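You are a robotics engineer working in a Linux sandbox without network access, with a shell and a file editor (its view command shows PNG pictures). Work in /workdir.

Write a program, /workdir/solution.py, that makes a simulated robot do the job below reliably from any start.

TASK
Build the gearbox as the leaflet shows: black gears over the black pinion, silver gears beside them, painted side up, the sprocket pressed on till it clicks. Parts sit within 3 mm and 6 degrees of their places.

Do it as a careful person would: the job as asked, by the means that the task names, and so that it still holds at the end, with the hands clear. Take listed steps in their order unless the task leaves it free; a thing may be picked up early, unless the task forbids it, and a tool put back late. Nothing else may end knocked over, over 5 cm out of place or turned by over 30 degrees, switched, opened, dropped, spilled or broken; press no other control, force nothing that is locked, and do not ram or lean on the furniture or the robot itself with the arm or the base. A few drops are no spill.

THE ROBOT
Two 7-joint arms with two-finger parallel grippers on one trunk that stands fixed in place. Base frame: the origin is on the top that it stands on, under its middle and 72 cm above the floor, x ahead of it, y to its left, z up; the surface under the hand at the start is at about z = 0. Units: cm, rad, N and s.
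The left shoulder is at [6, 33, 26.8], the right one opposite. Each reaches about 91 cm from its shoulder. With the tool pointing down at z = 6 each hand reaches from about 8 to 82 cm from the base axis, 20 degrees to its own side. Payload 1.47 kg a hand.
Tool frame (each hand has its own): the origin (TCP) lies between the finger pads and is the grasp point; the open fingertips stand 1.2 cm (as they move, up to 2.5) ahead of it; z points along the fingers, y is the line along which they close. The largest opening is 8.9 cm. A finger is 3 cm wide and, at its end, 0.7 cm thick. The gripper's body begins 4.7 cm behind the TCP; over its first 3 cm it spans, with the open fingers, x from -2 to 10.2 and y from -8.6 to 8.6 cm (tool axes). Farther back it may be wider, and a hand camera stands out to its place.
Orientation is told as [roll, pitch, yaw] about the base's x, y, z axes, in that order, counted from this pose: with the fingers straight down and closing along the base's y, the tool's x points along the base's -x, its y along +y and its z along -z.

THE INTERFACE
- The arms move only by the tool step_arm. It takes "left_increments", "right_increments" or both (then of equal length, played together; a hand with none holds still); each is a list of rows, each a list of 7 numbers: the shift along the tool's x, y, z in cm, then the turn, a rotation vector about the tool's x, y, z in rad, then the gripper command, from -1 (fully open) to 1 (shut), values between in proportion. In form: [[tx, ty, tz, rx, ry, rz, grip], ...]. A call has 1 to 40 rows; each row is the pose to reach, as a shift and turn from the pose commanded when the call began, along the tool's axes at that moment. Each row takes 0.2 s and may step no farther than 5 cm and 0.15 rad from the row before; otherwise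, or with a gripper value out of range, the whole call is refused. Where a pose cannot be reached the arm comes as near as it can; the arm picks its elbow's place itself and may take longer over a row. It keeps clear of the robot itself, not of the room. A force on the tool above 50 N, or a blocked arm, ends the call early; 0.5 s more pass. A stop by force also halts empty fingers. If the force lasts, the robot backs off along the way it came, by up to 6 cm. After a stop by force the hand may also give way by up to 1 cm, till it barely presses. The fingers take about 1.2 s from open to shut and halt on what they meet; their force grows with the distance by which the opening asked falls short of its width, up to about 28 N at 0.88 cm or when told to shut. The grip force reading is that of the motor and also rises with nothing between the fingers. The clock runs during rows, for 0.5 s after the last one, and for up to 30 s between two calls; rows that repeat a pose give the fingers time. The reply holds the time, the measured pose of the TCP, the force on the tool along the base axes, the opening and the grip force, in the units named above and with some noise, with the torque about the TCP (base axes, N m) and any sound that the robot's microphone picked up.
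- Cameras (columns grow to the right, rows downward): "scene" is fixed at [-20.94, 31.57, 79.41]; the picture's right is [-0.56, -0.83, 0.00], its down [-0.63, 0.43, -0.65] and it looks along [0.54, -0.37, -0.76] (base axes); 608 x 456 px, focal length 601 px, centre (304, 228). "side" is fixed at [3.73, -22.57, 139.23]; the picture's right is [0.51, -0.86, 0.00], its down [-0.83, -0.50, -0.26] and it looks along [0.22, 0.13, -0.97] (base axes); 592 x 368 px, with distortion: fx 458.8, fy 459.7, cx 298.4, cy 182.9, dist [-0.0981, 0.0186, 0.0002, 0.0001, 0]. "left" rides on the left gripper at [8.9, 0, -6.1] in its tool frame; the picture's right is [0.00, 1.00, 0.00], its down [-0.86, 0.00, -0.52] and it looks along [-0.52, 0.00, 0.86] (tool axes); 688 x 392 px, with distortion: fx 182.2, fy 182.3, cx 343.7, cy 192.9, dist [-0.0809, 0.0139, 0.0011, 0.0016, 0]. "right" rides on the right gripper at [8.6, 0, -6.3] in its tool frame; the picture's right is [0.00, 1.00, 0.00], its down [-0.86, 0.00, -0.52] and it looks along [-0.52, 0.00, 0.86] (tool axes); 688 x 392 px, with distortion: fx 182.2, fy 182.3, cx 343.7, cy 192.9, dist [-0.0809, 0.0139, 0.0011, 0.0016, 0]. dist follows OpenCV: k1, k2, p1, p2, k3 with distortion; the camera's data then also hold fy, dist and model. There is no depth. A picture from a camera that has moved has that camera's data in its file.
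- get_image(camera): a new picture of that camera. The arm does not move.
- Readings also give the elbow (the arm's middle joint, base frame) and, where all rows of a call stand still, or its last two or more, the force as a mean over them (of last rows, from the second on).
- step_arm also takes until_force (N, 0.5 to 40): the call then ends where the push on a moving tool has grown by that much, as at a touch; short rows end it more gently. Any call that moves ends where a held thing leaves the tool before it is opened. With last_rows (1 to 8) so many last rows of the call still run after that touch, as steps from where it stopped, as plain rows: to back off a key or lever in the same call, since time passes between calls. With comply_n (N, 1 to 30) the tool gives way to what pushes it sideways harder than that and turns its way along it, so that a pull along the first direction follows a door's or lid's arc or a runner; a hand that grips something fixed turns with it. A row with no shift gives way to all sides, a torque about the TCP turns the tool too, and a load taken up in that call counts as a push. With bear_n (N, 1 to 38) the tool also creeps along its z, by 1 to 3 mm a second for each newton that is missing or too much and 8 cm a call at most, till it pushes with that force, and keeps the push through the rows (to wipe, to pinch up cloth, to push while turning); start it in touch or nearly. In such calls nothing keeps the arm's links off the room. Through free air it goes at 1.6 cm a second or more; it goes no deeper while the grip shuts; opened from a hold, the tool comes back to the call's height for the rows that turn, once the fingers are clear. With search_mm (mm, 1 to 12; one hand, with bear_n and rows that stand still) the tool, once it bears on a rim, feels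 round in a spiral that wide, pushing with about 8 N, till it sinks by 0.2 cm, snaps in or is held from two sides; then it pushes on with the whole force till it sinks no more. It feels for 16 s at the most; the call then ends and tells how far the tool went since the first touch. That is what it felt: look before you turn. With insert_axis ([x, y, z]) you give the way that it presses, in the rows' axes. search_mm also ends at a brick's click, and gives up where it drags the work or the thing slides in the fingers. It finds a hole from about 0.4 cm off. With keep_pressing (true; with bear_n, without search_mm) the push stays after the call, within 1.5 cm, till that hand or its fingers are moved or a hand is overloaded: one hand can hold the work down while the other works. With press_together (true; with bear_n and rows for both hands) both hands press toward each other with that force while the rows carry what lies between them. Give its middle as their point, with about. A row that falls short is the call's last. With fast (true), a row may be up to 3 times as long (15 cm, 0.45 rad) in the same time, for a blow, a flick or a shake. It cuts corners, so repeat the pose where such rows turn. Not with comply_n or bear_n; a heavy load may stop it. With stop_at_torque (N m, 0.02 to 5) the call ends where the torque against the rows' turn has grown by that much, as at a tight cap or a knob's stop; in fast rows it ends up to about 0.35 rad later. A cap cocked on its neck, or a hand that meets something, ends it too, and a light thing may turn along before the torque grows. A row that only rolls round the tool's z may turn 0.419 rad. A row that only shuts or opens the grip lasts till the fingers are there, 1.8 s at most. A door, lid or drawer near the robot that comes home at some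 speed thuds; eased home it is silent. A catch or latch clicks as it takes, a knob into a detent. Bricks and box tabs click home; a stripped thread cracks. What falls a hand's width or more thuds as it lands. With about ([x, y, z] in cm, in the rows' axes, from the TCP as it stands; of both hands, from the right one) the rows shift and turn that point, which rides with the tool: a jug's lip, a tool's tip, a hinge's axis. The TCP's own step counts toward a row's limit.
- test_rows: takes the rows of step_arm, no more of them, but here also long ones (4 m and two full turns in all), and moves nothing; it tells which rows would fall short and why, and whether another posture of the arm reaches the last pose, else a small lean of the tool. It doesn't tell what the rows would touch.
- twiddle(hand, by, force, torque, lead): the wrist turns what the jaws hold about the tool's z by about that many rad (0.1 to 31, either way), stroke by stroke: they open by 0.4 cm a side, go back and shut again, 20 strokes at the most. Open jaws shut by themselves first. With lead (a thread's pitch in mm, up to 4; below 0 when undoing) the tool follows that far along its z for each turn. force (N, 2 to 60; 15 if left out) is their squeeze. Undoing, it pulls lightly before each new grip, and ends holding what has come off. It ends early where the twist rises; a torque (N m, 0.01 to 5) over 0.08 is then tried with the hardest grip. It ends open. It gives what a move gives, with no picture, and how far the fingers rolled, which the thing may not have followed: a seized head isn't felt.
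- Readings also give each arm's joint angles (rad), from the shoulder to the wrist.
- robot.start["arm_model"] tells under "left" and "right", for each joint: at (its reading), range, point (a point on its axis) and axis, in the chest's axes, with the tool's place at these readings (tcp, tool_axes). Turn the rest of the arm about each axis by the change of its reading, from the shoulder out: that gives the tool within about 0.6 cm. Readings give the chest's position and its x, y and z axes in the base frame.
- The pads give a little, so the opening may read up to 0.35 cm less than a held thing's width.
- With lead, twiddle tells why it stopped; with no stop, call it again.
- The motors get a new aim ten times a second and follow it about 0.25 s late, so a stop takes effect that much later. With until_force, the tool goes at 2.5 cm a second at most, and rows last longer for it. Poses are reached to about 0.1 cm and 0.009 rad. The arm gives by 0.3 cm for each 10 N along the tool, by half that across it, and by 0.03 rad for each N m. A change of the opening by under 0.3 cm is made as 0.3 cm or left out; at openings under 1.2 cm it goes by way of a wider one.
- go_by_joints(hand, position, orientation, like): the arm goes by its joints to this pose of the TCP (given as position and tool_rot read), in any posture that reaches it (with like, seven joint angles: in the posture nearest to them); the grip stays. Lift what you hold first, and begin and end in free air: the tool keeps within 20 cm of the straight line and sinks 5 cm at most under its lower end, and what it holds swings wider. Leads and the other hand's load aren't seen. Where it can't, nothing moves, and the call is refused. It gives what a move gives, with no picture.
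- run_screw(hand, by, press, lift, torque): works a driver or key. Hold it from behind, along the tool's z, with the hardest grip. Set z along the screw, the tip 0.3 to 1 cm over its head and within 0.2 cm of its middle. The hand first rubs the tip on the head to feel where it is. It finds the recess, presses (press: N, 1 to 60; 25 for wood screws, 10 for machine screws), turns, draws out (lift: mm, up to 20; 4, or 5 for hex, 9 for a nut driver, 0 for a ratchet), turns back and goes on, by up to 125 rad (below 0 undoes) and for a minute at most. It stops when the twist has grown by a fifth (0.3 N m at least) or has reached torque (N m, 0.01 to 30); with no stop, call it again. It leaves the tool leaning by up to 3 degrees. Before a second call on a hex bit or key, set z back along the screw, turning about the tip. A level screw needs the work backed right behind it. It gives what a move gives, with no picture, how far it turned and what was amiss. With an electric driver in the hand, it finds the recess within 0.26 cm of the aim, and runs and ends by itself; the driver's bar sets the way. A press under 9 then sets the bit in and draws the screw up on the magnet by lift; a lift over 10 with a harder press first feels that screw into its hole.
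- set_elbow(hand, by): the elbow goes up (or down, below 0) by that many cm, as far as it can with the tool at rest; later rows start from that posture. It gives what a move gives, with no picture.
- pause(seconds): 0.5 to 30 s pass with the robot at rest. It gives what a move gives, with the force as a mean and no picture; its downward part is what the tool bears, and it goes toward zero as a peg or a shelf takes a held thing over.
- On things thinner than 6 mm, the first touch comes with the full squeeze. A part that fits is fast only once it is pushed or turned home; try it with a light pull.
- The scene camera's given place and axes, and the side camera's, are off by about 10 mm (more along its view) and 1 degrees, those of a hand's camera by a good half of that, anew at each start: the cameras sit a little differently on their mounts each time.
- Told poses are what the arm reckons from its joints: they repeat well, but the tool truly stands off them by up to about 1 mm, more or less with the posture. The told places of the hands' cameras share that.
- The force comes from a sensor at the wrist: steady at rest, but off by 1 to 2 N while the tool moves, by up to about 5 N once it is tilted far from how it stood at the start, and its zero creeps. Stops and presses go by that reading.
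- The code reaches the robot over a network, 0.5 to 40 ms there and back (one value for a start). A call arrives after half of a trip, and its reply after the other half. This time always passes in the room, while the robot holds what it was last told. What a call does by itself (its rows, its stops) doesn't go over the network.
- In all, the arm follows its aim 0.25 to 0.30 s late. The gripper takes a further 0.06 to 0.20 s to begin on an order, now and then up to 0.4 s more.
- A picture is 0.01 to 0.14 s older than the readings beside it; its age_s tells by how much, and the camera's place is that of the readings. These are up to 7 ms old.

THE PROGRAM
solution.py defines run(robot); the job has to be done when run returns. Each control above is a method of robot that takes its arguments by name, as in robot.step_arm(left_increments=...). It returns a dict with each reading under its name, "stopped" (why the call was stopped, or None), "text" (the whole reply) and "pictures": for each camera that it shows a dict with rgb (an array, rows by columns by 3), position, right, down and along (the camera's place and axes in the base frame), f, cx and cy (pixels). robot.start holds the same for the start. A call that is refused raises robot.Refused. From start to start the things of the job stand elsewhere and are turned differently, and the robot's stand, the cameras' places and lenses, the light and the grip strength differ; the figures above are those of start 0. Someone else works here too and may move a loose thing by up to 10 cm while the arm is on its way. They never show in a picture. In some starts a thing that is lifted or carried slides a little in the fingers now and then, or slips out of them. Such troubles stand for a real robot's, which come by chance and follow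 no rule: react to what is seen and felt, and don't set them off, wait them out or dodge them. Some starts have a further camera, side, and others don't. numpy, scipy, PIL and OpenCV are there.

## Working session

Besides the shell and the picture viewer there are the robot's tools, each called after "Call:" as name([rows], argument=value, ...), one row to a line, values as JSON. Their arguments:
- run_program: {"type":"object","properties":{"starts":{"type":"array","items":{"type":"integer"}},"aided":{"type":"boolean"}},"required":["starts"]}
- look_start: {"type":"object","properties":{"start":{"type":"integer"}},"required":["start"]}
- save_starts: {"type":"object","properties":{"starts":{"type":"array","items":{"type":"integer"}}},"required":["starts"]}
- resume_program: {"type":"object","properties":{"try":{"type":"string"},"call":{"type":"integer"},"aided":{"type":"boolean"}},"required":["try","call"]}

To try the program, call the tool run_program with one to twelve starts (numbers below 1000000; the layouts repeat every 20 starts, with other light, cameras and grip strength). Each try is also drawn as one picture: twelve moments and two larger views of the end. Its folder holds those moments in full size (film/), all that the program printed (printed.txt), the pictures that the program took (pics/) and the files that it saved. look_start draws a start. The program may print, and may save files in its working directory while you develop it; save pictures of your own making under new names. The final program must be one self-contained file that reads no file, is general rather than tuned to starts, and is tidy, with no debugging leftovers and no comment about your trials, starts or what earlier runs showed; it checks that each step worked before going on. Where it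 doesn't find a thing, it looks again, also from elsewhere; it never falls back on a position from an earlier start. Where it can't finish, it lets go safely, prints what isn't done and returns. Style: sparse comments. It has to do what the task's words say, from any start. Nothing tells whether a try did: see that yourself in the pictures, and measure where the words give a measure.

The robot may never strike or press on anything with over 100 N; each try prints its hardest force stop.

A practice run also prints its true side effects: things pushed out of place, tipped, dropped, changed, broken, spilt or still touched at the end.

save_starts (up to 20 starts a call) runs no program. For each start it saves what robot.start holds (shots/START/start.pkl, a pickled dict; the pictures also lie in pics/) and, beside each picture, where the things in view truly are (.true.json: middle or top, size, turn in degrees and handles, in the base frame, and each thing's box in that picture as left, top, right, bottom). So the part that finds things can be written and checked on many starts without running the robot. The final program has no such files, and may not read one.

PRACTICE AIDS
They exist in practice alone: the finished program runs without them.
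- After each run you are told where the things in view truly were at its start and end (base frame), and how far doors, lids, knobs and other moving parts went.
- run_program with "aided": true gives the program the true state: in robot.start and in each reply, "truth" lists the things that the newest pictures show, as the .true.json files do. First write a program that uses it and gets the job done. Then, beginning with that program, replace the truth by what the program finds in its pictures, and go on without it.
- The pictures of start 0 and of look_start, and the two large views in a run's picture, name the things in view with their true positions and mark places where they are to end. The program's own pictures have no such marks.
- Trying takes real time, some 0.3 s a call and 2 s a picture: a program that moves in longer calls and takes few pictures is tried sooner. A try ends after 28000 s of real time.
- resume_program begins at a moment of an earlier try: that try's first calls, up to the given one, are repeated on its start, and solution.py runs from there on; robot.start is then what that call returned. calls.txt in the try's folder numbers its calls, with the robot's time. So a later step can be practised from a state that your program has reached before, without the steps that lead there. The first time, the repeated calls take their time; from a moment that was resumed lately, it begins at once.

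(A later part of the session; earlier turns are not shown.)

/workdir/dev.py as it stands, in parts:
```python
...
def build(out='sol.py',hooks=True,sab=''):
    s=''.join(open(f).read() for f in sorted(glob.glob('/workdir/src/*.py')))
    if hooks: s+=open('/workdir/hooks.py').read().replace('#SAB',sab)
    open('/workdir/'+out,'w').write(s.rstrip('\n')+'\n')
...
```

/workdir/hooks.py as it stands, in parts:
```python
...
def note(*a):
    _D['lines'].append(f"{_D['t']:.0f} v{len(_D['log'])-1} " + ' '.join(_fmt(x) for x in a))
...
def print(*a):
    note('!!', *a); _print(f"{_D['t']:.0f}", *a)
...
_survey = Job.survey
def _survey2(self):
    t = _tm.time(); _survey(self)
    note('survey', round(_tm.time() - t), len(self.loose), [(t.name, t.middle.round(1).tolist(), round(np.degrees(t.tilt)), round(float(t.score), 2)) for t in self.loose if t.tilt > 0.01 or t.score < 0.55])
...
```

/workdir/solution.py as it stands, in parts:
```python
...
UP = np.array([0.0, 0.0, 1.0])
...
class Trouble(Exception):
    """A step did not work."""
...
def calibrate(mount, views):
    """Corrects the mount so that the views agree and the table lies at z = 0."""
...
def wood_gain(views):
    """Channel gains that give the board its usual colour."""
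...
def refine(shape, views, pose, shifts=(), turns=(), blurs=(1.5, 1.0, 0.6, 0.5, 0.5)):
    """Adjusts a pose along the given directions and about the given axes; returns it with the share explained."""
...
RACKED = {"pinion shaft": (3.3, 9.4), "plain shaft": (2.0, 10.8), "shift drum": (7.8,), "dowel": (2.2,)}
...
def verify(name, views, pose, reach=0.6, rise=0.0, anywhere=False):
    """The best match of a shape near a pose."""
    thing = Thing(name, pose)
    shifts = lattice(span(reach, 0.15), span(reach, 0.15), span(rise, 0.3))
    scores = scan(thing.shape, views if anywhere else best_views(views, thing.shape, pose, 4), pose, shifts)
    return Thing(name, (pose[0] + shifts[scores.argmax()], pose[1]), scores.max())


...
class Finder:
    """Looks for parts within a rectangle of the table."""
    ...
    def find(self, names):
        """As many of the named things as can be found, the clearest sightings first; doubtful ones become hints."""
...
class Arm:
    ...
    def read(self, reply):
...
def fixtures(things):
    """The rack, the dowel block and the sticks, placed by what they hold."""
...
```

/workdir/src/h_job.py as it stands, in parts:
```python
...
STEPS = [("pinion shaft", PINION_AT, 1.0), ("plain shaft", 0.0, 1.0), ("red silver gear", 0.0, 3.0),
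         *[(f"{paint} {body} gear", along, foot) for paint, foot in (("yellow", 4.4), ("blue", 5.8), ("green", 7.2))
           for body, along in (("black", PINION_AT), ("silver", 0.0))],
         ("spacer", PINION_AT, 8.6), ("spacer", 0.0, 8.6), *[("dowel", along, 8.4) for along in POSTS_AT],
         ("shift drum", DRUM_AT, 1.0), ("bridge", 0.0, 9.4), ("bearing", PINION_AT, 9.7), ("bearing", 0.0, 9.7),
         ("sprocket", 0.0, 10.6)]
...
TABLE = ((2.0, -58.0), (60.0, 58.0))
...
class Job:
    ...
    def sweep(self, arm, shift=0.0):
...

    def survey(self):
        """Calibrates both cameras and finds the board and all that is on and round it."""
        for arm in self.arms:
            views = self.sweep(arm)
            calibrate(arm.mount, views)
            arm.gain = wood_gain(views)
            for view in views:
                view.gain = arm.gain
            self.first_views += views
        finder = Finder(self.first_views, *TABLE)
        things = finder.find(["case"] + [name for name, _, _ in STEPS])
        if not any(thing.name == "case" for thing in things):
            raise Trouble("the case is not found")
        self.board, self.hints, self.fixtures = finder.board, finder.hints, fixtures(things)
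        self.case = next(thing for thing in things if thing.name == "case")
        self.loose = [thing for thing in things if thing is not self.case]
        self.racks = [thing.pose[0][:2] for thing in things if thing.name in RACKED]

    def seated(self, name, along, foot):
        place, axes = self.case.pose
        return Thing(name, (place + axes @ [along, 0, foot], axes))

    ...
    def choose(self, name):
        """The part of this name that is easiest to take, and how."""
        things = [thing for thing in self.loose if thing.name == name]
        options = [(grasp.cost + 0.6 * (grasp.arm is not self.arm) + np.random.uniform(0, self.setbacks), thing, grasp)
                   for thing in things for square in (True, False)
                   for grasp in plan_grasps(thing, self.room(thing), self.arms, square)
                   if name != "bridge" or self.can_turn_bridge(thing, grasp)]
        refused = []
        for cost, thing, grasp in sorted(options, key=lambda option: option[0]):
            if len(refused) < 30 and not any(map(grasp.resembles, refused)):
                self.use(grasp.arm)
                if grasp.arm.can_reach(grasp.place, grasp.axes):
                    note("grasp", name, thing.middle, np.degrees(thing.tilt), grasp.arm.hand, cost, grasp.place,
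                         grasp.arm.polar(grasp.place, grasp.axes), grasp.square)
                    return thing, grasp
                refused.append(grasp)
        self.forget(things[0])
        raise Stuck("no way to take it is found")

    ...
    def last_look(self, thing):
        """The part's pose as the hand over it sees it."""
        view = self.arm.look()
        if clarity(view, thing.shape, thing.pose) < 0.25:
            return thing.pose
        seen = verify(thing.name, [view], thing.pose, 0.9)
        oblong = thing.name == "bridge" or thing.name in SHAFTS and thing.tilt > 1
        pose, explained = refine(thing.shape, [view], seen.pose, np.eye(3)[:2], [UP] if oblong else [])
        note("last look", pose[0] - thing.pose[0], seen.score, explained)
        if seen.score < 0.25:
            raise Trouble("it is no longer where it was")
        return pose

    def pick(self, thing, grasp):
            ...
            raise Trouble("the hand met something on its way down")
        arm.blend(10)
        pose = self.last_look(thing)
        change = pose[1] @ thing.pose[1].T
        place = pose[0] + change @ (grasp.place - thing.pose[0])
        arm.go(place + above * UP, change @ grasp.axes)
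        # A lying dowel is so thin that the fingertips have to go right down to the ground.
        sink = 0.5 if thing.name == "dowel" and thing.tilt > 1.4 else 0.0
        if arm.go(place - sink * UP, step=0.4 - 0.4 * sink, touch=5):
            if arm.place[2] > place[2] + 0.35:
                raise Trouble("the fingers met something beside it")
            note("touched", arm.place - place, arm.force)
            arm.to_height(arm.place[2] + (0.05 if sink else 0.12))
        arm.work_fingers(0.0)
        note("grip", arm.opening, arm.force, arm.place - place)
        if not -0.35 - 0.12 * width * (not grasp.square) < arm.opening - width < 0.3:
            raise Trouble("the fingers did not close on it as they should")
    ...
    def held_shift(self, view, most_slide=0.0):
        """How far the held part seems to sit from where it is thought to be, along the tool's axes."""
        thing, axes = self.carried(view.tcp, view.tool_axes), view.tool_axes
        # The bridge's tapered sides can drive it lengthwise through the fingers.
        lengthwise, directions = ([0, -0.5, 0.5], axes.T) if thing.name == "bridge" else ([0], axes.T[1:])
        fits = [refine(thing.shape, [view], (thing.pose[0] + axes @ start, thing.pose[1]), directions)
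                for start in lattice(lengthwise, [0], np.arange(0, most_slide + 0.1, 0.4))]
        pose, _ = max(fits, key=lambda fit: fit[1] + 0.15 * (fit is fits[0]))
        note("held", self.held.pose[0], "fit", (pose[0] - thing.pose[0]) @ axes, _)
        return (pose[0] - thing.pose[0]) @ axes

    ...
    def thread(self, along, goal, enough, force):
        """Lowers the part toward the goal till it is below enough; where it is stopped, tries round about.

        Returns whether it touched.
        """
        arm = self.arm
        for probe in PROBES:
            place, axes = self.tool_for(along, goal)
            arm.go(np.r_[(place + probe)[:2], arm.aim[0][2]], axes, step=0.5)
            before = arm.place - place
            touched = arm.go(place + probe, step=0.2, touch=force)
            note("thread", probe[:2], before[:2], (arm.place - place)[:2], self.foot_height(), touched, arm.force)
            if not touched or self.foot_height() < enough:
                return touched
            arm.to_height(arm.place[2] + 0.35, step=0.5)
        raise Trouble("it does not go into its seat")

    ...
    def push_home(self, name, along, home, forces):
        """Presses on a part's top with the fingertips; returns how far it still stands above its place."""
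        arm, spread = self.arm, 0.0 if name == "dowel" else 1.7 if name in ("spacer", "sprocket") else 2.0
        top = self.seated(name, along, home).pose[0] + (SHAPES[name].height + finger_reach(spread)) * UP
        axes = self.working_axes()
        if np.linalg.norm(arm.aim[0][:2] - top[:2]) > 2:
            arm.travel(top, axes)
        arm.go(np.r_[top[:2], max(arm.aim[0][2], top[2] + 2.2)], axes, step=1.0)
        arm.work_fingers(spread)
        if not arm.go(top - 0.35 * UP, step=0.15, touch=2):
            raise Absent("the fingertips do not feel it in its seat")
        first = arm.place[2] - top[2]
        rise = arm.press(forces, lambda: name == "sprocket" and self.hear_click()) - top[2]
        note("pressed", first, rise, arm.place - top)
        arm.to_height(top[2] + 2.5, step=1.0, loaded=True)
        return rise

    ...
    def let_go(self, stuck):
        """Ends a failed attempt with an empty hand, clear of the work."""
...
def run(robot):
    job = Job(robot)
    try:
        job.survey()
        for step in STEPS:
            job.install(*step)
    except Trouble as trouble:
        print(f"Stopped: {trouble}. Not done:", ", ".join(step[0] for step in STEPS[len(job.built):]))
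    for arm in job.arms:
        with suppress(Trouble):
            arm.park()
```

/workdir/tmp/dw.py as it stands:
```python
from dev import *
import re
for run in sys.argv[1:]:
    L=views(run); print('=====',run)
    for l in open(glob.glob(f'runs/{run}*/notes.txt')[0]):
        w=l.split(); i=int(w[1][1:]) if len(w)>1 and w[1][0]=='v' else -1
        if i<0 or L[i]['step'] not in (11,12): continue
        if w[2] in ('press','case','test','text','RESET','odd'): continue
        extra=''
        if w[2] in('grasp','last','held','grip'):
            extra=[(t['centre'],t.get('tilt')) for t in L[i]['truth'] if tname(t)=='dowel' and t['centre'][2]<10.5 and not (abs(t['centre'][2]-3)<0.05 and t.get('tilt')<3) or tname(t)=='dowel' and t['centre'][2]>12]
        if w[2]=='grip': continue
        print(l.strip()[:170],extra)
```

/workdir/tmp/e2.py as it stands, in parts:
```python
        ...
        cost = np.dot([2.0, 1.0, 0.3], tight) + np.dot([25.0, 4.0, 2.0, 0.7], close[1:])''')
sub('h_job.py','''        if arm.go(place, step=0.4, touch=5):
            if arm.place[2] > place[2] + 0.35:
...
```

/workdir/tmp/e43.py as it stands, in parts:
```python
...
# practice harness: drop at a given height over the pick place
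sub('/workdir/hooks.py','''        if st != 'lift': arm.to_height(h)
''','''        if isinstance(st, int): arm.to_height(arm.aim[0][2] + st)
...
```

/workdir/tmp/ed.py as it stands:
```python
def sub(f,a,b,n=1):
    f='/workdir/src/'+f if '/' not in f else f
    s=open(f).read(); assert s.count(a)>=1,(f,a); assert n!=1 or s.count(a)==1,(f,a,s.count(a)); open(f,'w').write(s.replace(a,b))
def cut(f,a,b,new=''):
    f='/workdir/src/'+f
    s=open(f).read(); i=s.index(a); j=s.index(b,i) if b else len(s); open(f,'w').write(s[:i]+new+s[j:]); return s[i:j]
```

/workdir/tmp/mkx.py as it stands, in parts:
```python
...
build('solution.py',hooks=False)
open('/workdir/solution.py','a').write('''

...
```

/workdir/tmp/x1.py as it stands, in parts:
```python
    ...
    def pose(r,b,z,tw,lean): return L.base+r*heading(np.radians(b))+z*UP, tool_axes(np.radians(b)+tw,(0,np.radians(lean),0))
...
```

Call:
run_program(starts=[60,86,88,95,82,90,67,68,70,73], aided=true)

```text
start 60: the program ran to its end; ended at 318 s after 174 calls; force stops 0; side effects: none; picture: runs/033_start60/film.png
truly, at the start (base frame, cm): pinion shaft middle [44.0, 0.0, 6.6], turned -90.0 degrees; plain shaft middle [44.0, -6.0, 7.3], turned -90.0 degrees; red ringed silver gear middle [16.5, 20.1, 0.7], turned -167.0 degrees; yellow ringed silver gear middle [33.5, 10.5, 2.2], turned -90.0 degrees; yellow ringed black gear middle [27.6, 13.0, 2.2], turned 110.0 degrees; blue ringed silver gear middle [36.4, 18.4, 2.2], turned 47.0 degrees; blue ringed black gear middle [33.6, -34.7, 2.2], turned -85.0 degrees; green ringed silver gear middle [36.5, -24.2, 2.2], turned 25.0 degrees; green ringed black gear middle [45.4, 16.5, 2.2], turned -76.0 degrees; bronze spacer middle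 [50.2, 23.3, 1.9], turned -117.0 degrees; dowel pin middle [24.0, -22.8, 3.0], turned -90.0 degrees; ball bearing middle [49.1, -28.0, 2.0], turned 12.0 degrees; bronze spacer middle [18.6, 11.6, 0.4], turned 45.0 degrees; dowel pin middle [24.0, -27.0, 3.0], turned -90.0 degrees; ball bearing middle [20.3, -25.6, 1.4], turned 82.0 degrees; shift drum middle [44.0, -12.5, 6.8], turned -90.0 degrees
truly, at the end (base frame, cm): pinion shaft middle [44.0, 0.0, 6.6], turned -90.0 degrees; plain shaft middle [44.0, -6.0, 7.3], turned -90.0 degrees; red ringed silver gear middle [16.5, 20.1, 0.7], turned -167.0 degrees; yellow ringed silver gear middle [33.5, 10.5, 2.2], turned -90.0 degrees; yellow ringed black gear middle [27.6, 13.0, 2.2], turned 110.0 degrees; blue ringed silver gear middle [36.4, 18.4, 2.2], turned 47.0 degrees; blue ringed black gear middle [33.6, -34.7, 2.2], turned -85.0 degrees; green ringed silver gear middle [36.5, -24.2, 2.2], turned 25.0 degrees; green ringed black gear middle [45.4, 16.5, 2.2], turned -76.0 degrees; bronze spacer middle [50.2, 23.3, 1.9], turned -117.0 degrees; dowel pin middle [28.5, 1.2, 11.0], turned -107.0 degrees; ball bearing middle [49.1, -28.0, 2.0], turned 12.0 degrees; bronze spacer middle [18.6, 11.6, 0.4], turned 45.0 degrees; dowel pin middle [28.5, -15.2, 11.0], turned -36.0 degrees; ball bearing middle [20.3, -25.6, 1.4], turned 82.0 degrees; shift drum middle [44.0, -12.5, 6.8], turned -90.0 degrees
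122 dowel: it slipped out of the fingers
228 dowel: it slipped out of the fingers
built 18 sim 317.6 real 595 calls 174 views 38

start 86: the program ran to its end; ended at 418 s after 205 calls; force stops 0; side effects: none; picture: runs/033_start86/film.png
truly, at the start (base frame, cm): pinion shaft middle [44.0, -5.0, 6.6], turned -90.0 degrees; plain shaft middle [44.0, -11.0, 7.3], turned -90.0 degrees; red ringed silver gear middle [16.9, 17.8, 0.7], turned 20.0 degrees; yellow ringed silver gear middle [32.0, 7.3, 2.2], turned 165.0 degrees; yellow ringed black gear middle [21.3, 7.8, 2.2], turned 25.0 degrees; blue ringed silver gear middle [32.2, 18.1, 2.2], turned 27.0 degrees; blue ringed black gear middle [35.7, -36.2, 2.2], turned -137.0 degrees; green ringed silver gear middle [30.2, -29.6, 2.2], turned 97.0 degrees; green ringed black gear middle [46.0, 11.7, 2.2], turned 46.0 degrees; bronze spacer middle [50.0, 2.7, 1.9], turned 167.0 degrees; dowel pin middle [24.0, -27.8, 3.0], turned -90.0 degrees; ball bearing middle [21.2, -38.9, 2.0], turned -94.0 degrees; bronze spacer middle [49.4, -17.5, 1.9], turned 81.0 degrees; dowel pin middle [24.0, -32.0, 3.0], turned -90.0 degrees; ball bearing middle [40.0, -22.4, 2.0], turned -24.0 degrees; shift drum middle [44.0, -17.5, 6.8], turned -90.0 degrees
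truly, at the end (base frame, cm): pinion shaft middle [44.0, -5.0, 6.6], turned -90.0 degrees; plain shaft middle [44.0, -11.0, 7.3], turned -90.0 degrees; red ringed silver gear middle [16.9, 17.8, 0.7], turned 20.0 degrees; yellow ringed silver gear middle [32.0, 7.3, 2.2], turned 165.0 degrees; yellow ringed black gear middle [21.3, 7.8, 2.2], turned 25.0 degrees; blue ringed silver gear middle [32.2, 18.1, 2.2], turned 27.0 degrees; blue ringed black gear middle [35.7, -36.2, 2.2], turned -137.0 degrees; green ringed silver gear middle [30.2, -29.6, 2.2], turned 97.0 degrees; green ringed black gear middle [46.0, 11.7, 2.2], turned 46.0 degrees; bronze spacer middle [50.0, 2.7, 1.9], turned 167.0 degrees; dowel pin middle [28.5, -3.8, 11.0], turned -51.0 degrees; ball bearing middle [21.2, -38.9, 2.0], turned -94.0 degrees; bronze spacer middle [49.4, -17.5, 1.9], turned 81.0 degrees; dowel pin middle [28.5, -20.2, 11.0], turned -166.0 degrees; ball bearing middle [40.0, -22.4, 2.0], turned -24.0 degrees; shift drum middle [44.0, -17.5, 6.8], turned -90.0 degrees
129 dowel: it slipped out of the fingers
238 dowel: it slipped out of the fingers
built 18 sim 418.0 real 753 calls 205 views 43

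start 88: the program ran to its end; ended at 308 s after 171 calls; force stops 0; side effects: none; picture: runs/033_start88/film.png
truly, at the start (base frame, cm): pinion shaft middle [39.0, 10.0, 6.6], turned -90.0 degrees; plain shaft middle [39.0, 4.0, 7.3], turned -90.0 degrees; red ringed silver gear middle [20.3, 27.0, 2.2], turned -149.0 degrees; yellow ringed silver gear middle [28.5, 20.5, 2.2], turned -90.0 degrees; yellow ringed black gear middle [11.5, 21.6, 0.7], turned 129.0 degrees; blue ringed silver gear middle [33.6, 34.4, 2.2], turned -3.0 degrees; blue ringed black gear middle [29.8, -21.2, 2.2], turned 147.0 degrees; green ringed silver gear middle [28.9, -12.7, 2.2], turned -145.0 degrees; green ringed black gear middle [40.8, 25.2, 2.2], turned 169.0 degrees; bronze spacer middle [41.8, 32.8, 1.9], turned 24.0 degrees; dowel pin middle [19.0, -12.8, 3.0], turned -90.0 degrees; ball bearing middle [15.3, -23.4, 1.4], turned 123.0 degrees; bronze spacer middle [49.6, 16.9, 0.4], turned -164.0 degrees; dowel pin middle [19.0, -17.0, 3.0], turned -90.0 degrees; ball bearing middle [33.9, -6.4, 2.0], turned -99.0 degrees; shift drum middle [39.0, -2.5, 6.8], turned -90.0 degrees
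truly, at the end (base frame, cm): pinion shaft middle [39.0, 10.0, 6.6], turned -90.0 degrees; plain shaft middle [39.0, 4.0, 7.3], turned -90.0 degrees; red ringed silver gear middle [20.3, 27.0, 2.2], turned -150.0 degrees; yellow ringed silver gear middle [28.5, 20.5, 2.2], turned -90.0 degrees; yellow ringed black gear middle [11.5, 21.6, 0.7], turned 129.0 degrees; blue ringed silver gear middle [33.6, 34.4, 2.2], turned -3.0 degrees; blue ringed black gear middle [29.8, -21.2, 2.2], turned 147.0 degrees; green ringed silver gear middle [28.9, -12.7, 2.2], turned -145.0 degrees; green ringed black gear middle [40.8, 25.2, 2.2], turned 169.0 degrees; bronze spacer middle [41.8, 32.8, 1.9], turned 24.0 degrees; ball bearing middle [15.3, -23.4, 1.4], turned 123.0 degrees; bronze spacer middle [49.6, 16.9, 0.4], turned -164.0 degrees; dowel pin middle [23.5, -5.2, 11.0], turned -79.0 degrees; ball bearing middle [33.9, -6.4, 2.0], turned -99.0 degrees; shift drum middle [39.0, -2.5, 6.8], turned -90.0 degrees; bearing plate middle [37.5, -21.0, 2.8], turned -90.0 degrees
125 dowel: it slipped out of the fingers
216 dowel: it slipped out of the fingers
built 18 sim 307.7 real 656 calls 171 views 38

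start 95: the program ran to its end; ended at 402 s after 208 calls; force stops 0; side effects: none; picture: runs/033_start95/film.png
truly, at the start (base frame, cm): pinion shaft middle [44.0, -5.0, 6.6], turned -90.0 degrees; plain shaft middle [44.0, -11.0, 7.3], turned -90.0 degrees; red ringed silver gear middle [18.0, 22.8, 0.7], turned -56.0 degrees; yellow ringed silver gear middle [33.5, 5.5, 2.2], turned -90.0 degrees; yellow ringed black gear middle [14.8, -1.5, 0.7], turned 72.0 degrees; blue ringed silver gear middle [26.6, 7.5, 2.2], turned -115.0 degrees; blue ringed black gear middle [35.4, -34.1, 2.2], turned -32.0 degrees; green ringed silver gear middle [30.4, -27.7, 2.2], turned 95.0 degrees; green ringed black gear middle [42.7, 11.0, 2.2], turned -90.0 degrees; bronze spacer middle [52.8, -3.4, 1.1], turned 88.0 degrees; dowel pin middle [24.0, -27.8, 3.0], turned -90.0 degrees; ball bearing middle [50.1, -22.9, 2.0], turned -141.0 degrees; bronze spacer middle [15.1, 14.7, 0.4], turned -145.0 degrees; dowel pin middle [24.0, -32.0, 3.0], turned -90.0 degrees; ball bearing middle [21.0, -47.7, 1.5], turned -1.0 degrees; shift drum middle [44.0, -17.5, 6.8], turned -90.0 degrees
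truly, at the end (base frame, cm): pinion shaft middle [44.0, -5.0, 6.6], turned -90.0 degrees; plain shaft middle [44.0, -11.0, 7.3], turned -90.0 degrees; red ringed silver gear middle [18.0, 22.8, 0.7], turned -56.0 degrees; yellow ringed silver gear middle [33.5, 5.5, 2.2], turned -90.0 degrees; yellow ringed black gear middle [14.8, -1.5, 0.7], turned 72.0 degrees; blue ringed silver gear middle [26.6, 7.5, 2.2], turned -115.0 degrees; blue ringed black gear middle [35.4, -34.1, 2.2], turned -32.0 degrees; green ringed silver gear middle [30.4, -27.7, 2.2], turned 95.0 degrees; green ringed black gear middle [42.7, 11.0, 2.2], turned -90.0 degrees; bronze spacer middle [52.8, -3.4, 1.1], turned 88.0 degrees; ball bearing middle [50.1, -22.9, 2.0], turned -141.0 degrees; bronze spacer middle [15.1, 14.7, 0.4], turned -145.0 degrees; dowel pin middle [28.5, -20.2, 11.0], turned -162.0 degrees; ball bearing middle [21.0, -47.7, 1.5], turned -1.0 degrees; shift drum middle [44.0, -17.5, 6.8], turned -90.0 degrees; bearing plate middle [42.5, -36.0, 2.8], turned -90.0 degrees
126 dowel: it slipped out of the fingers
228 dowel: it slipped out of the fingers
built 18 sim 402.1 real 785 calls 208 views 43

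start 82: the program ran to its end; ended at 433 s after 220 calls; force stops 0; side effects: none; picture: runs/033_start82/film.png
truly, at the start (base frame, cm): pinion shaft middle [44.0, 5.0, 6.6], turned -90.0 degrees; plain shaft middle [44.0, -1.0, 7.3], turned -90.0 degrees; red ringed silver gear middle [25.5, 24.2, 2.2], turned -65.0 degrees; yellow ringed silver gear middle [36.1, 17.2, 2.2], turned -67.0 degrees; yellow ringed black gear middle [21.3, 17.2, 2.2], turned 112.0 degrees; blue ringed silver gear middle [33.5, 27.1, 2.2], turned 31.0 degrees; blue ringed black gear middle [32.5, -25.6, 2.2], turned -90.0 degrees; green ringed silver gear middle [29.4, -17.6, 2.2], turned -45.0 degrees; green ringed black gear middle [51.9, 21.7, 2.2], turned -116.0 degrees; bronze spacer middle [43.1, 23.5, 1.9], turned -13.0 degrees; dowel pin middle [24.0, -17.8, 3.0], turned -90.0 degrees; ball bearing middle [23.5, -37.3, 2.0], turned 97.0 degrees; bronze spacer middle [51.6, 10.9, 1.9], turned 165.0 degrees; dowel pin middle [24.0, -22.0, 3.0], turned -90.0 degrees; ball bearing middle [19.9, -31.3, 1.2], turned -81.0 degrees; shift drum middle [44.0, -7.5, 6.8], turned -90.0 degrees
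truly, at the end (base frame, cm): pinion shaft middle [44.0, 5.0, 6.6], turned -90.0 degrees; plain shaft middle [44.0, -1.0, 7.3], turned -90.0 degrees; red ringed silver gear middle [25.5, 24.2, 2.2], turned -65.0 degrees; yellow ringed silver gear middle [36.1, 17.2, 2.2], turned -67.0 degrees; yellow ringed black gear middle [21.3, 17.2, 2.2], turned 112.0 degrees; blue ringed silver gear middle [33.5, 27.1, 2.2], turned 31.0 degrees; blue ringed black gear middle [32.5, -25.6, 2.2], turned -90.0 degrees; green ringed silver gear middle [29.4, -17.6, 2.2], turned -45.0 degrees; green ringed black gear middle [51.9, 21.7, 2.2], turned -116.0 degrees; bronze spacer middle [43.1, 23.5, 1.9], turned -13.0 degrees; dowel pin middle [28.5, -10.2, 11.0], turned -53.0 degrees; ball bearing middle [23.5, -37.3, 2.0], turned 97.0 degrees; bronze spacer middle [51.6, 10.9, 1.9], turned 165.0 degrees; dowel pin middle [28.5, 6.2, 11.0], turned -90.0 degrees; ball bearing middle [19.9, -31.3, 1.2], turned -81.0 degrees; shift drum middle [44.0, -7.5, 6.8], turned -90.0 degrees
123 dowel: it slipped out of the fingers
275 dowel: it slipped out of the fingers
built 18 sim 433.5 real 869 calls 220 views 48

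start 90: the program ran to its end; ended at 415 s after 201 calls; force stops 0; side effects: none; picture: runs/033_start90/film.png
truly, at the start (base frame, cm): pinion shaft middle [44.0, -5.0, 6.6], turned -90.0 degrees; plain shaft middle [44.0, -11.0, 7.3], turned -90.0 degrees; red ringed silver gear middle [15.2, 17.8, 0.7], turned 80.0 degrees; yellow ringed silver gear middle [31.2, 7.8, 2.2], turned 47.0 degrees; yellow ringed black gear middle [15.5, 9.5, 0.7], turned -45.0 degrees; blue ringed silver gear middle [32.6, 18.6, 2.2], turned 119.0 degrees; blue ringed black gear middle [30.2, -36.2, 2.2], turned 129.0 degrees; green ringed silver gear middle [33.8, -29.6, 2.2], turned 135.0 degrees; green ringed black gear middle [42.7, 11.0, 2.2], turned -90.0 degrees; bronze spacer middle [41.8, 16.5, 1.9], turned 5.0 degrees; dowel pin middle [24.0, -27.8, 3.0], turned -90.0 degrees; ball bearing middle [24.2, -35.7, 2.0], turned 71.0 degrees; bronze spacer middle [50.9, -3.1, 1.9], turned 139.0 degrees; dowel pin middle [24.0, -32.0, 3.0], turned -90.0 degrees; ball bearing middle [20.2, -29.3, 1.4], turned 91.0 degrees; shift drum middle [44.0, -17.5, 6.8], turned -90.0 degrees
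truly, at the end (base frame, cm): pinion shaft middle [44.0, -5.0, 6.6], turned -90.0 degrees; plain shaft middle [44.0, -11.0, 7.3], turned -90.0 degrees; red ringed silver gear middle [15.2, 17.8, 0.7], turned 80.0 degrees; yellow ringed silver gear middle [31.2, 7.8, 2.2], turned 47.0 degrees; yellow ringed black gear middle [15.5, 9.5, 0.7], turned -45.0 degrees; blue ringed silver gear middle [32.6, 18.6, 2.2], turned 119.0 degrees; blue ringed black gear middle [30.2, -36.2, 2.2], turned 129.0 degrees; green ringed silver gear middle [33.8, -29.6, 2.2], turned 135.0 degrees; green ringed black gear middle [42.7, 11.0, 2.2], turned -90.0 degrees; bronze spacer middle [41.8, 16.5, 1.9], turned 5.0 degrees; dowel pin middle [28.5, -20.2, 11.0], turned -20.0 degrees; ball bearing middle [24.2, -35.7, 2.0], turned 71.0 degrees; bronze spacer middle [50.9, -3.1, 1.9], turned 139.0 degrees; dowel pin middle [28.5, -3.8, 11.0], turned -60.0 degrees; ball bearing middle [20.2, -29.3, 1.4], turned 91.0 degrees; shift drum middle [44.0, -17.5, 6.8], turned -90.0 degrees
124 dowel: it slipped out of the fingers
325 dowel: it slipped out of the fingers
built 18 sim 415.2 real 804 calls 201 views 43

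start 67: the program ran to its end; ended at 356 s after 191 calls; force stops 0; side effects: none; picture: runs/033_start67/film.png
truly, at the start (base frame, cm): pinion shaft middle [44.0, 15.0, 6.6], turned -90.0 degrees; plain shaft middle [44.0, 9.0, 7.3], turned -90.0 degrees; red ringed silver gear middle [16.4, 42.9, 0.7], turned -38.0 degrees; yellow ringed silver gear middle [35.0, 29.9, 2.2], turned -87.0 degrees; yellow ringed black gear middle [24.7, 25.0, 2.2], turned -90.0 degrees; blue ringed silver gear middle [34.1, 37.7, 2.2], turned 56.0 degrees; blue ringed black gear middle [28.4, -17.1, 2.2], turned -89.0 degrees; green ringed silver gear middle [29.6, -8.2, 2.2], turned -36.0 degrees; green ringed black gear middle [42.3, 32.8, 2.2], turned -54.0 degrees; bronze spacer middle [39.7, 15.3, 1.9], turned -59.0 degrees; ball bearing middle [40.7, -3.2, 2.0], turned -149.0 degrees; bronze spacer middle [50.2, 31.8, 1.9], turned -103.0 degrees; dowel pin middle [24.0, -12.0, 3.0], turned -90.0 degrees; ball bearing middle [20.2, -24.7, 1.4], turned -77.0 degrees; shift drum middle [44.0, 2.5, 6.8], turned -90.0 degrees; bearing plate middle [42.5, -16.0, 2.8], turned -90.0 degrees
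truly, at the end (base frame, cm): pinion shaft middle [44.0, 15.0, 6.6], turned -90.0 degrees; plain shaft middle [44.0, 9.0, 7.3], turned -90.0 degrees; red ringed silver gear middle [16.4, 42.9, 0.7], turned -38.0 degrees; yellow ringed silver gear middle [35.0, 29.9, 2.2], turned -87.0 degrees; yellow ringed black gear middle [24.7, 25.0, 2.2], turned -90.0 degrees; blue ringed silver gear middle [34.1, 37.7, 2.2], turned 56.0 degrees; blue ringed black gear middle [28.4, -17.1, 2.2], turned -89.0 degrees; green ringed silver gear middle [29.6, -8.2, 2.2], turned -36.0 degrees; green ringed black gear middle [42.3, 32.8, 2.2], turned -54.0 degrees; bronze spacer middle [39.7, 15.3, 1.9], turned -59.0 degrees; dowel pin middle [28.5, -0.2, 11.0], turned -122.0 degrees; ball bearing middle [40.7, -3.2, 2.0], turned -149.0 degrees; bronze spacer middle [50.2, 31.8, 1.9], turned -103.0 degrees; dowel pin middle [28.5, 16.2, 11.0], turned -94.0 degrees; ball bearing middle [20.1, -24.7, 1.3], turned -78.0 degrees; shift drum middle [44.0, 2.5, 6.8], turned -90.0 degrees
128 dowel: it slipped out of the fingers
221 dowel: it slipped out of the fingers
built 18 sim 355.8 real 688 calls 191 views 43

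start 68: the program ran to its end; ended at 344 s after 192 calls; force stops 0; side effects: none; picture: runs/033_start68/film.png
truly, at the start (base frame, cm): pinion shaft middle [39.0, 10.0, 6.6], turned -90.0 degrees; plain shaft middle [39.0, 4.0, 7.3], turned -90.0 degrees; red ringed silver gear middle [20.3, 27.0, 2.2], turned -150.0 degrees; yellow ringed silver gear middle [28.5, 20.5, 2.2], turned -90.0 degrees; yellow ringed black gear middle [11.5, 21.6, 0.7], turned 129.0 degrees; blue ringed silver gear middle [33.6, 34.4, 2.2], turned -3.0 degrees; blue ringed black gear middle [29.8, -21.2, 2.2], turned 147.0 degrees; green ringed silver gear middle [28.9, -12.7, 2.2], turned -145.0 degrees; green ringed black gear middle [40.8, 25.2, 2.2], turned 169.0 degrees; bronze spacer middle [41.8, 32.8, 1.9], turned 24.0 degrees; dowel pin middle [19.0, -12.8, 3.0], turned -90.0 degrees; ball bearing middle [15.3, -23.4, 1.4], turned 122.0 degrees; bronze spacer middle [49.6, 16.9, 0.4], turned -164.0 degrees; dowel pin middle [19.0, -17.0, 3.0], turned -90.0 degrees; ball bearing middle [33.9, -6.4, 2.0], turned -99.0 degrees; shift drum middle [39.0, -2.5, 6.8], turned -90.0 degrees
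truly, at the end (base frame, cm): pinion shaft middle [39.0, 10.0, 6.6], turned -90.0 degrees; plain shaft middle [39.0, 4.0, 7.3], turned -90.0 degrees; red ringed silver gear middle [20.3, 27.0, 2.2], turned -150.0 degrees; yellow ringed silver gear middle [28.5, 20.5, 2.2], turned -90.0 degrees; yellow ringed black gear middle [11.5, 21.6, 0.7], turned 129.0 degrees; blue ringed silver gear middle [33.6, 34.4, 2.2], turned -3.0 degrees; blue ringed black gear middle [29.8, -21.2, 2.2], turned 147.0 degrees; green ringed silver gear middle [28.9, -12.7, 2.2], turned -145.0 degrees; green ringed black gear middle [40.8, 25.2, 2.2], turned 169.0 degrees; bronze spacer middle [41.8, 32.8, 1.9], turned 24.0 degrees; dowel pin middle [23.5, 11.2, 11.0], turned -94.0 degrees; ball bearing middle [15.3, -23.4, 1.4], turned 123.0 degrees; bronze spacer middle [49.6, 16.9, 0.4], turned -164.0 degrees; dowel pin middle [23.5, -5.2, 11.0], turned -12.0 degrees; ball bearing middle [33.9, -6.4, 2.0], turned -99.0 degrees; shift drum middle [39.0, -2.5, 6.8], turned -90.0 degrees
122 dowel: it slipped out of the fingers
211 dowel: it slipped out of the fingers
255 dowel: it slipped out of the fingers
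built 18 sim 344.4 real 654 calls 192 views 43

start 70: the program ran to its end; ended at 481 s after 224 calls; force stops 0; side effects: none; picture: runs/033_start70/film.png
truly, at the start (base frame, cm): pinion shaft middle [44.0, -5.0, 6.6], turned -90.0 degrees; plain shaft middle [44.0, -11.0, 7.3], turned -90.0 degrees; red ringed silver gear middle [15.2, 17.8, 0.7], turned 80.0 degrees; yellow ringed silver gear middle [31.2, 7.8, 2.2], turned 47.0 degrees; yellow ringed black gear middle [15.5, 9.5, 0.7], turned -45.0 degrees; blue ringed silver gear middle [32.6, 18.6, 2.2], turned 119.0 degrees; blue ringed black gear middle [30.2, -36.2, 2.2], turned 129.0 degrees; green ringed silver gear middle [33.8, -29.6, 2.2], turned 135.0 degrees; green ringed black gear middle [42.7, 11.0, 2.2], turned -90.0 degrees; bronze spacer middle [41.8, 16.5, 1.9], turned 5.0 degrees; dowel pin middle [24.0, -27.8, 3.0], turned -90.0 degrees; ball bearing middle [24.2, -35.7, 2.0], turned 71.0 degrees; bronze spacer middle [50.9, -3.1, 1.9], turned 139.0 degrees; dowel pin middle [24.0, -32.0, 3.0], turned -90.0 degrees; ball bearing middle [20.2, -29.3, 1.4], turned 91.0 degrees; shift drum middle [44.0, -17.5, 6.8], turned -90.0 degrees
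truly, at the end (base frame, cm): pinion shaft middle [44.0, -5.0, 6.6], turned -90.0 degrees; plain shaft middle [44.0, -11.0, 7.3], turned -90.0 degrees; red ringed silver gear middle [15.2, 17.8, 0.7], turned 80.0 degrees; yellow ringed silver gear middle [31.2, 7.8, 2.2], turned 47.0 degrees; yellow ringed black gear middle [15.5, 9.5, 0.7], turned -45.0 degrees; blue ringed silver gear middle [32.6, 18.6, 2.2], turned 119.0 degrees; blue ringed black gear middle [30.2, -36.2, 2.2], turned 129.0 degrees; green ringed silver gear middle [33.8, -29.6, 2.2], turned 135.0 degrees; green ringed black gear middle [42.7, 11.0, 2.2], turned -90.0 degrees; bronze spacer middle [41.8, 16.5, 1.9], turned 5.0 degrees; dowel pin middle [28.5, -20.2, 11.0], turned 96.0 degrees; ball bearing middle [24.2, -35.7, 2.0], turned 71.0 degrees; bronze spacer middle [50.9, -3.1, 1.9], turned 139.0 degrees; dowel pin middle [28.5, -3.8, 11.0], turned -59.0 degrees; ball bearing middle [20.2, -29.3, 1.4], turned 91.0 degrees; shift drum middle [44.0, -17.5, 6.8], turned -90.0 degrees
129 dowel: it slipped out of the fingers
245 dowel: the left arm was stopped: out of reach
384 dowel: it slipped out of the fingers
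built 18 sim 481.4 real 896 calls 224 views 46

start 73: the program ran to its end; ended at 303 s after 170 calls; force stops 0; side effects: none; picture: runs/033_start73/film.png
truly, at the start (base frame, cm): pinion shaft middle [44.0, 5.0, 6.6], turned -90.0 degrees; plain shaft middle [44.0, -1.0, 7.3], turned -90.0 degrees; red ringed silver gear middle [18.7, 28.8, 1.5], turned 79.0 degrees; yellow ringed silver gear middle [28.4, 16.7, 2.2], turned -149.0 degrees; yellow ringed black gear middle [16.4, 13.9, 0.7], turned 16.0 degrees; blue ringed silver gear middle [31.6, 27.8, 2.2], turned 17.0 degrees; blue ringed black gear middle [32.5, -25.6, 2.2], turned -90.0 degrees; green ringed silver gear middle [33.4, -17.6, 2.2], turned -146.0 degrees; green ringed black gear middle [40.5, 21.9, 2.2], turned -93.0 degrees; bronze spacer middle [44.7, 15.4, 1.9], turned 123.0 degrees; dowel pin middle [24.0, -17.8, 3.0], turned -90.0 degrees; ball bearing middle [20.5, -28.3, 1.6], turned -23.0 degrees; bronze spacer middle [47.8, 27.1, 1.9], turned -100.0 degrees; dowel pin middle [24.0, -22.0, 3.0], turned -90.0 degrees; ball bearing middle [22.3, -35.3, 2.0], turned -36.0 degrees; shift drum middle [44.0, -7.5, 6.8], turned -90.0 degrees
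truly, at the end (base frame, cm): pinion shaft middle [44.0, 5.0, 6.6], turned -90.0 degrees; plain shaft middle [44.0, -1.0, 7.3], turned -90.0 degrees; red ringed silver gear middle [18.7, 28.8, 1.5], turned 79.0 degrees; yellow ringed silver gear middle [28.4, 16.7, 2.2], turned -149.0 degrees; yellow ringed black gear middle [16.4, 13.9, 0.7], turned 16.0 degrees; blue ringed silver gear middle [31.6, 27.8, 2.2], turned 17.0 degrees; blue ringed black gear middle [32.5, -25.6, 2.2], turned -90.0 degrees; green ringed silver gear middle [33.4, -17.6, 2.2], turned -146.0 degrees; green ringed black gear middle [40.5, 21.9, 2.2], turned -93.0 degrees; bronze spacer middle [44.7, 15.4, 1.9], turned 123.0 degrees; dowel pin middle [28.5, 6.2, 11.0], turned -98.0 degrees; ball bearing middle [20.5, -28.3, 1.5], turned -22.0 degrees; bronze spacer middle [47.8, 27.1, 1.9], turned -100.0 degrees; dowel pin middle [28.5, -10.2, 11.0], turned -39.0 degrees; ball bearing middle [22.3, -35.3, 2.0], turned -36.0 degrees; shift drum middle [44.0, -7.5, 6.8], turned -90.0 degrees
124 dowel: it slipped out of the fingers
213 dowel: it slipped out of the fingers
built 18 sim 303.2 real 608 calls 170 views 38
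```

```bash
cd /workdir; export PYTHONPATH=tmp:$PYTHONPATH; grep -h -E "touched|pressed" runs/033_*/notes.txt | cut -c1-90 | awk '{print $3,$4,$5,$6,$7,$8,$9}' | sort | paste - - - ; ./py tmp/dw.py 033_start70 033_start82 033_start90| grep -v -E " (held|last|thread) " | cut -c1-215
```

```text
pressed 0.49 -0.01 [-0.06 0.04 0.05] 	pressed 0.62 -0.05 [-0.04 0.06 -0.00] 	pressed 0.65 -0.01 [0.04 0.11 0.05] 
pressed 0.65 -0.04 [-0.00 0.02 0.03] 	pressed 0.71 0.02 [-0.01 0.11 0.08] 	pressed 0.76 -0.09 [0.01 0.03 -0.06] 
pressed 0.76 -0.10 [0.03 0.09 -0.03] 	pressed 0.76 0.03 [0.02 0.02 0.08] 	pressed 0.77 -0.04 [-0.00 0.07 0.03] 
pressed 0.79 -0.08 [-0.04 -0.00 -0.02] 	pressed 0.81 -0.04 [0.01 0.03 0.01] 	pressed 0.82 -0.02 [0.01 0.04 0.02] 
pressed 0.82 -0.03 [0.00 0.04 0.01] 	pressed 0.82 0.00 [-0.07 0.09 0.06] 	pressed 0.83 -0.00 [-0.01 -0.06 0.07] 
pressed 0.84 -0.01 [0.00 -0.08 0.03] 	pressed 0.84 -0.03 [-0.04 -0.06 0.05] 	pressed 0.85 -0.02 [-0.03 -0.01 0.03] 
pressed 0.85 0.01 [0.01 0.04 0.06] 	pressed 0.87 -0.01 [-0.01 -0.06 0.06] 	touched [-0.00 0.00 -0.09] [-0.90 -0.40 1.70]
touched [-0.01 -0.11 -0.13] [-1.10 0.40 1.00]	touched [0.01 -0.01 -0.11] [-0.10 -0.10 1.00]	touched [0.02 -0.02 -0.08] [0.30 0.60 0.10]
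touched [0.07 -0.02 -0.05] [0.20 0.40 0.90]		
===== 033_start70
126 v23 SABOTAGE [23.90 -27.93 15.10] 
129 v23 !! dowel: it slipped out of the fingers 
175 v26 grasp dowel [23.94 -32.10 3.00] 0.00 left 10.05 [23.94 -32.10 5.68] [67.52 -1.30 5.68 2.35 0.00 0.00 0.00] True [([11.2, -21.7, 0.4], 90)]
233 v29 pressed 0.82 -0.03 [0.00 0.04 0.01] 
235 v29 grasp dowel [10.94 -21.87 0.40] 90.00 left 56.16 [10.36 -20.27 2.82] [53.44 -1.49 2.82 3.40 -0.00 0.91 -0.00] False [([11.2, -21.7, 0.4], 90), ([28.4, -3.7, 16.1], 0)]
245 v29 !! dowel: the left arm was stopped: out of reach 
290 v32 grasp dowel [10.93 -21.83 0.40] 90.00 left 66.27 [10.48 -20.47 2.93] [53.65 -1.49 2.93 3.38 -0.00 0.79 -0.00] False [([11.2, -21.7, 0.4], 90)]
308 v33 touched [-0.01 -0.11 -0.13] [-1.10 0.40 1.00] 
315 v34 set down [23.23 10.23 4.43] [45.00 -45.08] tilt 180.00 drop 0.51 0.77 
343 v37 grasp dowel [24.99 11.98 2.60] 0.00 left 2.87 [24.99 11.98 5.28] [28.33 -0.84 5.28 2.93 0.00 0.00 0.00] True [([25.0, 12.0, 2.6], 180)]
381 v39 SABOTAGE [25.03 11.96 7.69] 
384 v39 !! dowel: it slipped out of the fingers 
396 v42 grasp dowel [25.02 12.03 2.60] 0.00 left 2.48 [25.02 12.03 5.28] [28.32 -0.83 5.28 2.14 0.00 0.00 0.00] True [([25.0, 12.0, 2.6], 180)]
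472 v45 pressed 0.77 -0.04 [-0.00 0.07 0.03] 
481 v45 {'step_arm': [132, 423, 412], 'get_image': [46, 51, 0], 'set_elbow': [6, 7, 7], 'test_rows': [22, 30, 0], 'step_arm_touch': [17, 51, 59], 'go_by_joints': [1, 2, 3 
===== 033_start82
121 v23 SABOTAGE [23.85 -17.92 16.11] 
123 v23 !! dowel: it slipped out of the fingers 
133 v26 grasp dowel [24.07 -21.93 3.00] 0.00 left 3.27 [24.07 -21.93 5.68] [57.83 -1.25 5.68 2.82 0.00 0.00 0.00] True [([24.3, -17.8, 3.4], 27)]
189 v29 pressed 0.65 -0.01 [0.04 0.11 0.05] 
190 v29 grasp dowel [24.30 -17.75 3.33] 21.12 left 15.38 [24.30 -17.75 5.30] [53.95 -1.22 5.30 1.03 0.00 0.00 0.00] False [([24.3, -17.8, 3.4], 27), ([28.6, 6.3, 15.9], 2)]
209 v31 set down [44.49 15.49 4.47] [45.00 -20.84] tilt 0.00 drop 0.02 -10.78 
233 v34 grasp dowel [44.90 15.74 2.60] 0.00 left 2.76 [44.90 15.74 5.28] [42.56 -0.42 5.28 2.77 0.00 0.00 0.00] True [([45.0, 15.7, 2.6], 0)]
273 v36 SABOTAGE [44.97 15.72 9.71] 
275 v36 !! dowel: it slipped out of the fingers 
286 v39 grasp dowel [43.69 14.76 1.90] 90.00 left 42.08 [42.62 13.80 4.43] [41.35 -0.48 4.43 4.36 0.00 0.79 0.00] False [([43.8, 14.7, 1.9], 90)]
317 v40 touched [-0.00 0.00 -0.09] [-0.90 -0.40 1.70] 
324 v41 set down [44.99 18.25 4.49] [270.00 -37.69] tilt 172.50 drop 0.12 -1.54 
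351 v44 grasp dowel [45.01 16.16 2.60] 0.00 left 3.24 [45.01 16.16 5.28] [42.49 -0.41 5.28 2.76 0.00 0.00 0.00] True [([45.1, 16.1, 2.6], 0)]
426 v47 pressed 0.76 -0.09 [0.01 0.03 -0.06] 
434 v47 {'step_arm': [130, 398, 363], 'get_image': [48, 50, 0], 'set_elbow': [1, 1, 1], 'test_rows': [21, 43, 0], 'step_arm_touch': [20, 64, 70]} 
===== 033_start90
121 v23 SABOTAGE [24.02 -27.93 9.07] 
124 v23 !! dowel: it slipped out of the fingers 
170 v26 grasp dowel [23.90 -32.08 3.00] 0.00 left 10.41 [23.90 -32.08 5.68] [67.49 -1.30 5.68 2.35 0.00 0.00 0.00] True [([23.3, -27.8, 3.1], 90)]
228 v29 pressed 0.65 -0.04 [-0.00 0.02 0.03] 
235 v29 grasp dowel [23.27 -27.89 3.10] 90.00 right 41.80 [24.21 -27.87 5.71] [18.92 0.27 5.71 3.40 -0.00 -0.56 -0.00] False [([23.3, -27.8, 3.1], 90), ([28.4, -3.7, 16.1], 1)]
247 v30 touched [0.02 -0.02 -0.08] [0.30 0.60 0.10] 
254 v31 set down [25.22 -43.77 4.20] [225.00 58.00] tilt 179.97 drop 0.64 2.12 
284 v34 grasp dowel [26.88 -42.04 2.60] 0.00 right 3.94 [26.88 -42.04 5.28] [22.75 -0.41 5.28 2.47 0.00 0.00 0.00] True [([27.0, -42.0, 2.6], 180)]
322 v36 SABOTAGE [26.93 -42.03 11.72] 
325 v36 !! dowel: it slipped out of the fingers 
335 v39 grasp dowel [26.94 -42.12 2.60] 0.00 right 4.06 [26.94 -42.12 5.28] [22.84 -0.41 5.28 2.21 0.00 0.00 0.00] True [([27.0, -42.1, 2.6], 180)]
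410 v42 pressed 0.84 -0.03 [-0.04 -0.06 0.05] 
415 v42 {'step_arm': [124, 366, 357], 'get_image': [43, 36, 0], 'set_elbow': [3, 4, 4], 'test_rows': [15, 31, 0], 'step_arm_touch': [16, 54, 53]} 
```

```bash
cd /workdir; export PYTHONPATH=tmp:$PYTHONPATH; cat > tmp/e4.py <<'E'
from ed import *
cut('h_job.py','    def survey(self):','    def seated','''    def survey(self, shift):
        """Calibrates both cameras and finds the board and all that is on and round it."""
        self.first_views = []
        for arm in self.arms:
            views = self.sweep(arm, shift)
            calibrate(arm.mount, views)
            arm.gain = wood_gain(views)
            for view in views:
                view.gain = arm.gain
            self.first_views += views
        finder = Finder(self.first_views, *TABLE)
        things = finder.find(["case"] + [name for name, _, _ in STEPS])
        if not any(thing.name == "case" for thing in things):
            raise Trouble("the case is not found")
        self.board, self.hints, self.fixtures = finder.board, finder.hints, fixtures(things)
        self.case = next(thing for thing in things if thing.name == "case")
        self.loose = [thing for thing in things if thing is not self.case]
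        self.racks = [thing.pose[0][:2] for thing in things if thing.name in RACKED]

    def begin(self):
        for shift in (0.0, 2.0, -2.0):
            try:
                self.survey(shift)
                return
            except Trouble as trouble:
                print(f"survey: {trouble}")
                self.let_go(isinstance(trouble, Stuck))
        raise Trouble("the work is not found")

''')
sub('h_job.py','        job.survey()\n','        job.begin()\n')
sub('h_job.py','''        pose, explained = refine(thing.shape, [view], seen.pose, np.eye(3)[:2], [UP] if oblong else [])
        note("last look", pose[0] - thing.pose[0], seen.score, explained)
        if seen.score < 0.25:
            raise Trouble("it is no longer where it was")
        return pose
''','''        note("last look", seen.pose[0] - thing.pose[0], seen.score)
        return refine(thing.shape, [view], seen.pose, np.eye(3)[:2], [UP] if oblong else [])[0]
''')
sub('h_job.py','''        seen = verify(thing.name, [view], thing.pose, 0.9)
''','''        seen = verify(thing.name, [view], thing.pose, 0.9)
        if seen.score < 0.25:
            raise Trouble("it is no longer where it was")
''')
sub('h_job.py','''        pose, _ = max(fits, key=lambda fit: fit[1] + 0.15 * (fit is fits[0]))
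        note("held", self.held.pose[0], "fit", (pose[0] - thing.pose[0]) @ axes, _)
''','''        pose = max(fits, key=lambda fit: fit[1] + 0.15 * (fit is fits[0]))[0]
        note("held", self.held.pose[0], "fit", (pose[0] - thing.pose[0]) @ axes, fits[0][1])
''')
sub('h_job.py','''            before = arm.place - place
''','')
sub('h_job.py','probe[:2], before[:2], (arm','probe[:2], (arm')
sub('h_job.py','''        first = arm.place[2] - top[2]
''','''        note("first touch", arm.place[2] - top[2])
''')
sub('h_job.py','note("pressed", first, rise,','note("pressed", rise,')
sub('h_job.py','''        for cost, thing, grasp in sorted(options''','''        for _, thing, grasp in sorted(options''')
sub('h_job.py','grasp.arm.hand, cost, grasp.place','grasp.arm.hand, grasp.cost, grasp.place')
sub('h_job.py','step=0.4 - 0.4 * sink','step=0.2 if sink else 0.4')
sub('/workdir/hooks.py','''def _survey2(self):
    t = _tm.time(); _survey(self)''','''def _survey2(self, shift):
    t = _tm.time(); _survey(self, shift)''')
E
./py tmp/e4.py; cat > final.py <<'E'
import ast,glob,re
s=''.join(open(f).read() for f in sorted(glob.glob('/workdir/src/*.py')))
drop=set()
for n in ast.walk(ast.parse(s)):
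    if isinstance(n,ast.Expr) and isinstance(n.value,ast.Call) and getattr(n.value.func,'id','')=='note':
        drop|=set(range(n.lineno,n.end_lineno+1))
s=''.join(l for i,l in enumerate(s.splitlines(True),1) if i not in drop)
s=re.sub(r'\n\n*(# -{60,} [a-z])',r'\n\n\n\1',s).rstrip('\n')+'\n'
open('/workdir/solution.py','w').write(s)
t=ast.parse(s)
print('lines',s.count('\n'),'long',[i for i,l in enumerate(s.split('\n'),1) if len(l)>120],'note' in s)
words=re.findall(r'[A-Za-z_]\w*',s)
defs=[n.name for n in ast.walk(t) if isinstance(n,(ast.FunctionDef,ast.ClassDef))]+[n.id for n in ast.walk(t) if isinstance(n,ast.Name) and isinstance(n.ctx,ast.Store)]+[n.attr for n in ast.walk(t) if isinstance(n,ast.Attribute) and isinstance(n.ctx,ast.Store)]
print('once',sorted({d for d in defs if words.count(d)==1}))
for f in ast.walk(t):
    if isinstance(f,ast.FunctionDef):
        st={n.id for n in ast.walk(f) if isinstance(n,ast.Name) and isinstance(n.ctx,ast.Store)}|{a.arg for a in f.args.args}
        ld={n.id for n in ast.walk(f) if isinstance(n,ast.Name) and isinstance(n.ctx,ast.Load)}
        u=st-ld-{'_','self'}
        if u: print('unused',f.name,u)
at={n.attr for n in ast.walk(t) if isinstance(n,ast.Attribute) and isinstance(n.ctx,ast.Store)}-{n.attr for n in ast.walk(t) if isinstance(n,ast.Attribute) and isinstance(n.ctx,ast.Load)}
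print('attrs never read',at)
E
./py final.py; ./py -c "import solution"; grep -n "#" solution.py | cut -c1-150
```

```text
lines 1622 long [967] False
once ['sights']
attrs never read set()
44:# ---------------------------------------------------------------- pictures
186:# ---------------------------------------------------------------- shapes of the parts
237:                    side, face = face, side  # the light comes from above
257:# Places along the case's axis, from the plain shaft's bore.
293:# ---------------------------------------------------------------- matching shapes to pictures
295:# Brightness counts for less than hue, as metal may glare or go dark.
471:# ---------------------------------------------------------------- finding things
474:# The slender parts, with the heights at which they show best from above.
618:        # An edge or a handle looks like a lying shaft, but does so all along its length.
745:                # Out of its rack, a slender part may as well be lying.
756:# ---------------------------------------------------------------- the arms
962:# ---------------------------------------------------------------- room for the hand
964:# Width across the grip, the stretch of the part's axis that has this width, and where the fingertips belong.
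972:# Leans of the tool about its closing line; above 0 the camera goes up.
1104:    # A disc falls flat, stays on its rim, or falls on its face.
1140:# ---------------------------------------------------------------- the job
1142:# In the leaflet's order: the part, its place along the case's axis, and the height of its foot in the case.
1149:# Where the right hand looks from (x, y, yaw in degrees); the left hand mirrors it.
1181:    # ------------------------------------------------------------ looking
1296:    # ------------------------------------------------------------ handling
1347:        # A lying dowel is so thin that the fingertips have to go right down to the ground.
1410:        # The bridge's tapered sides can drive it lengthwise through the fingers.
```

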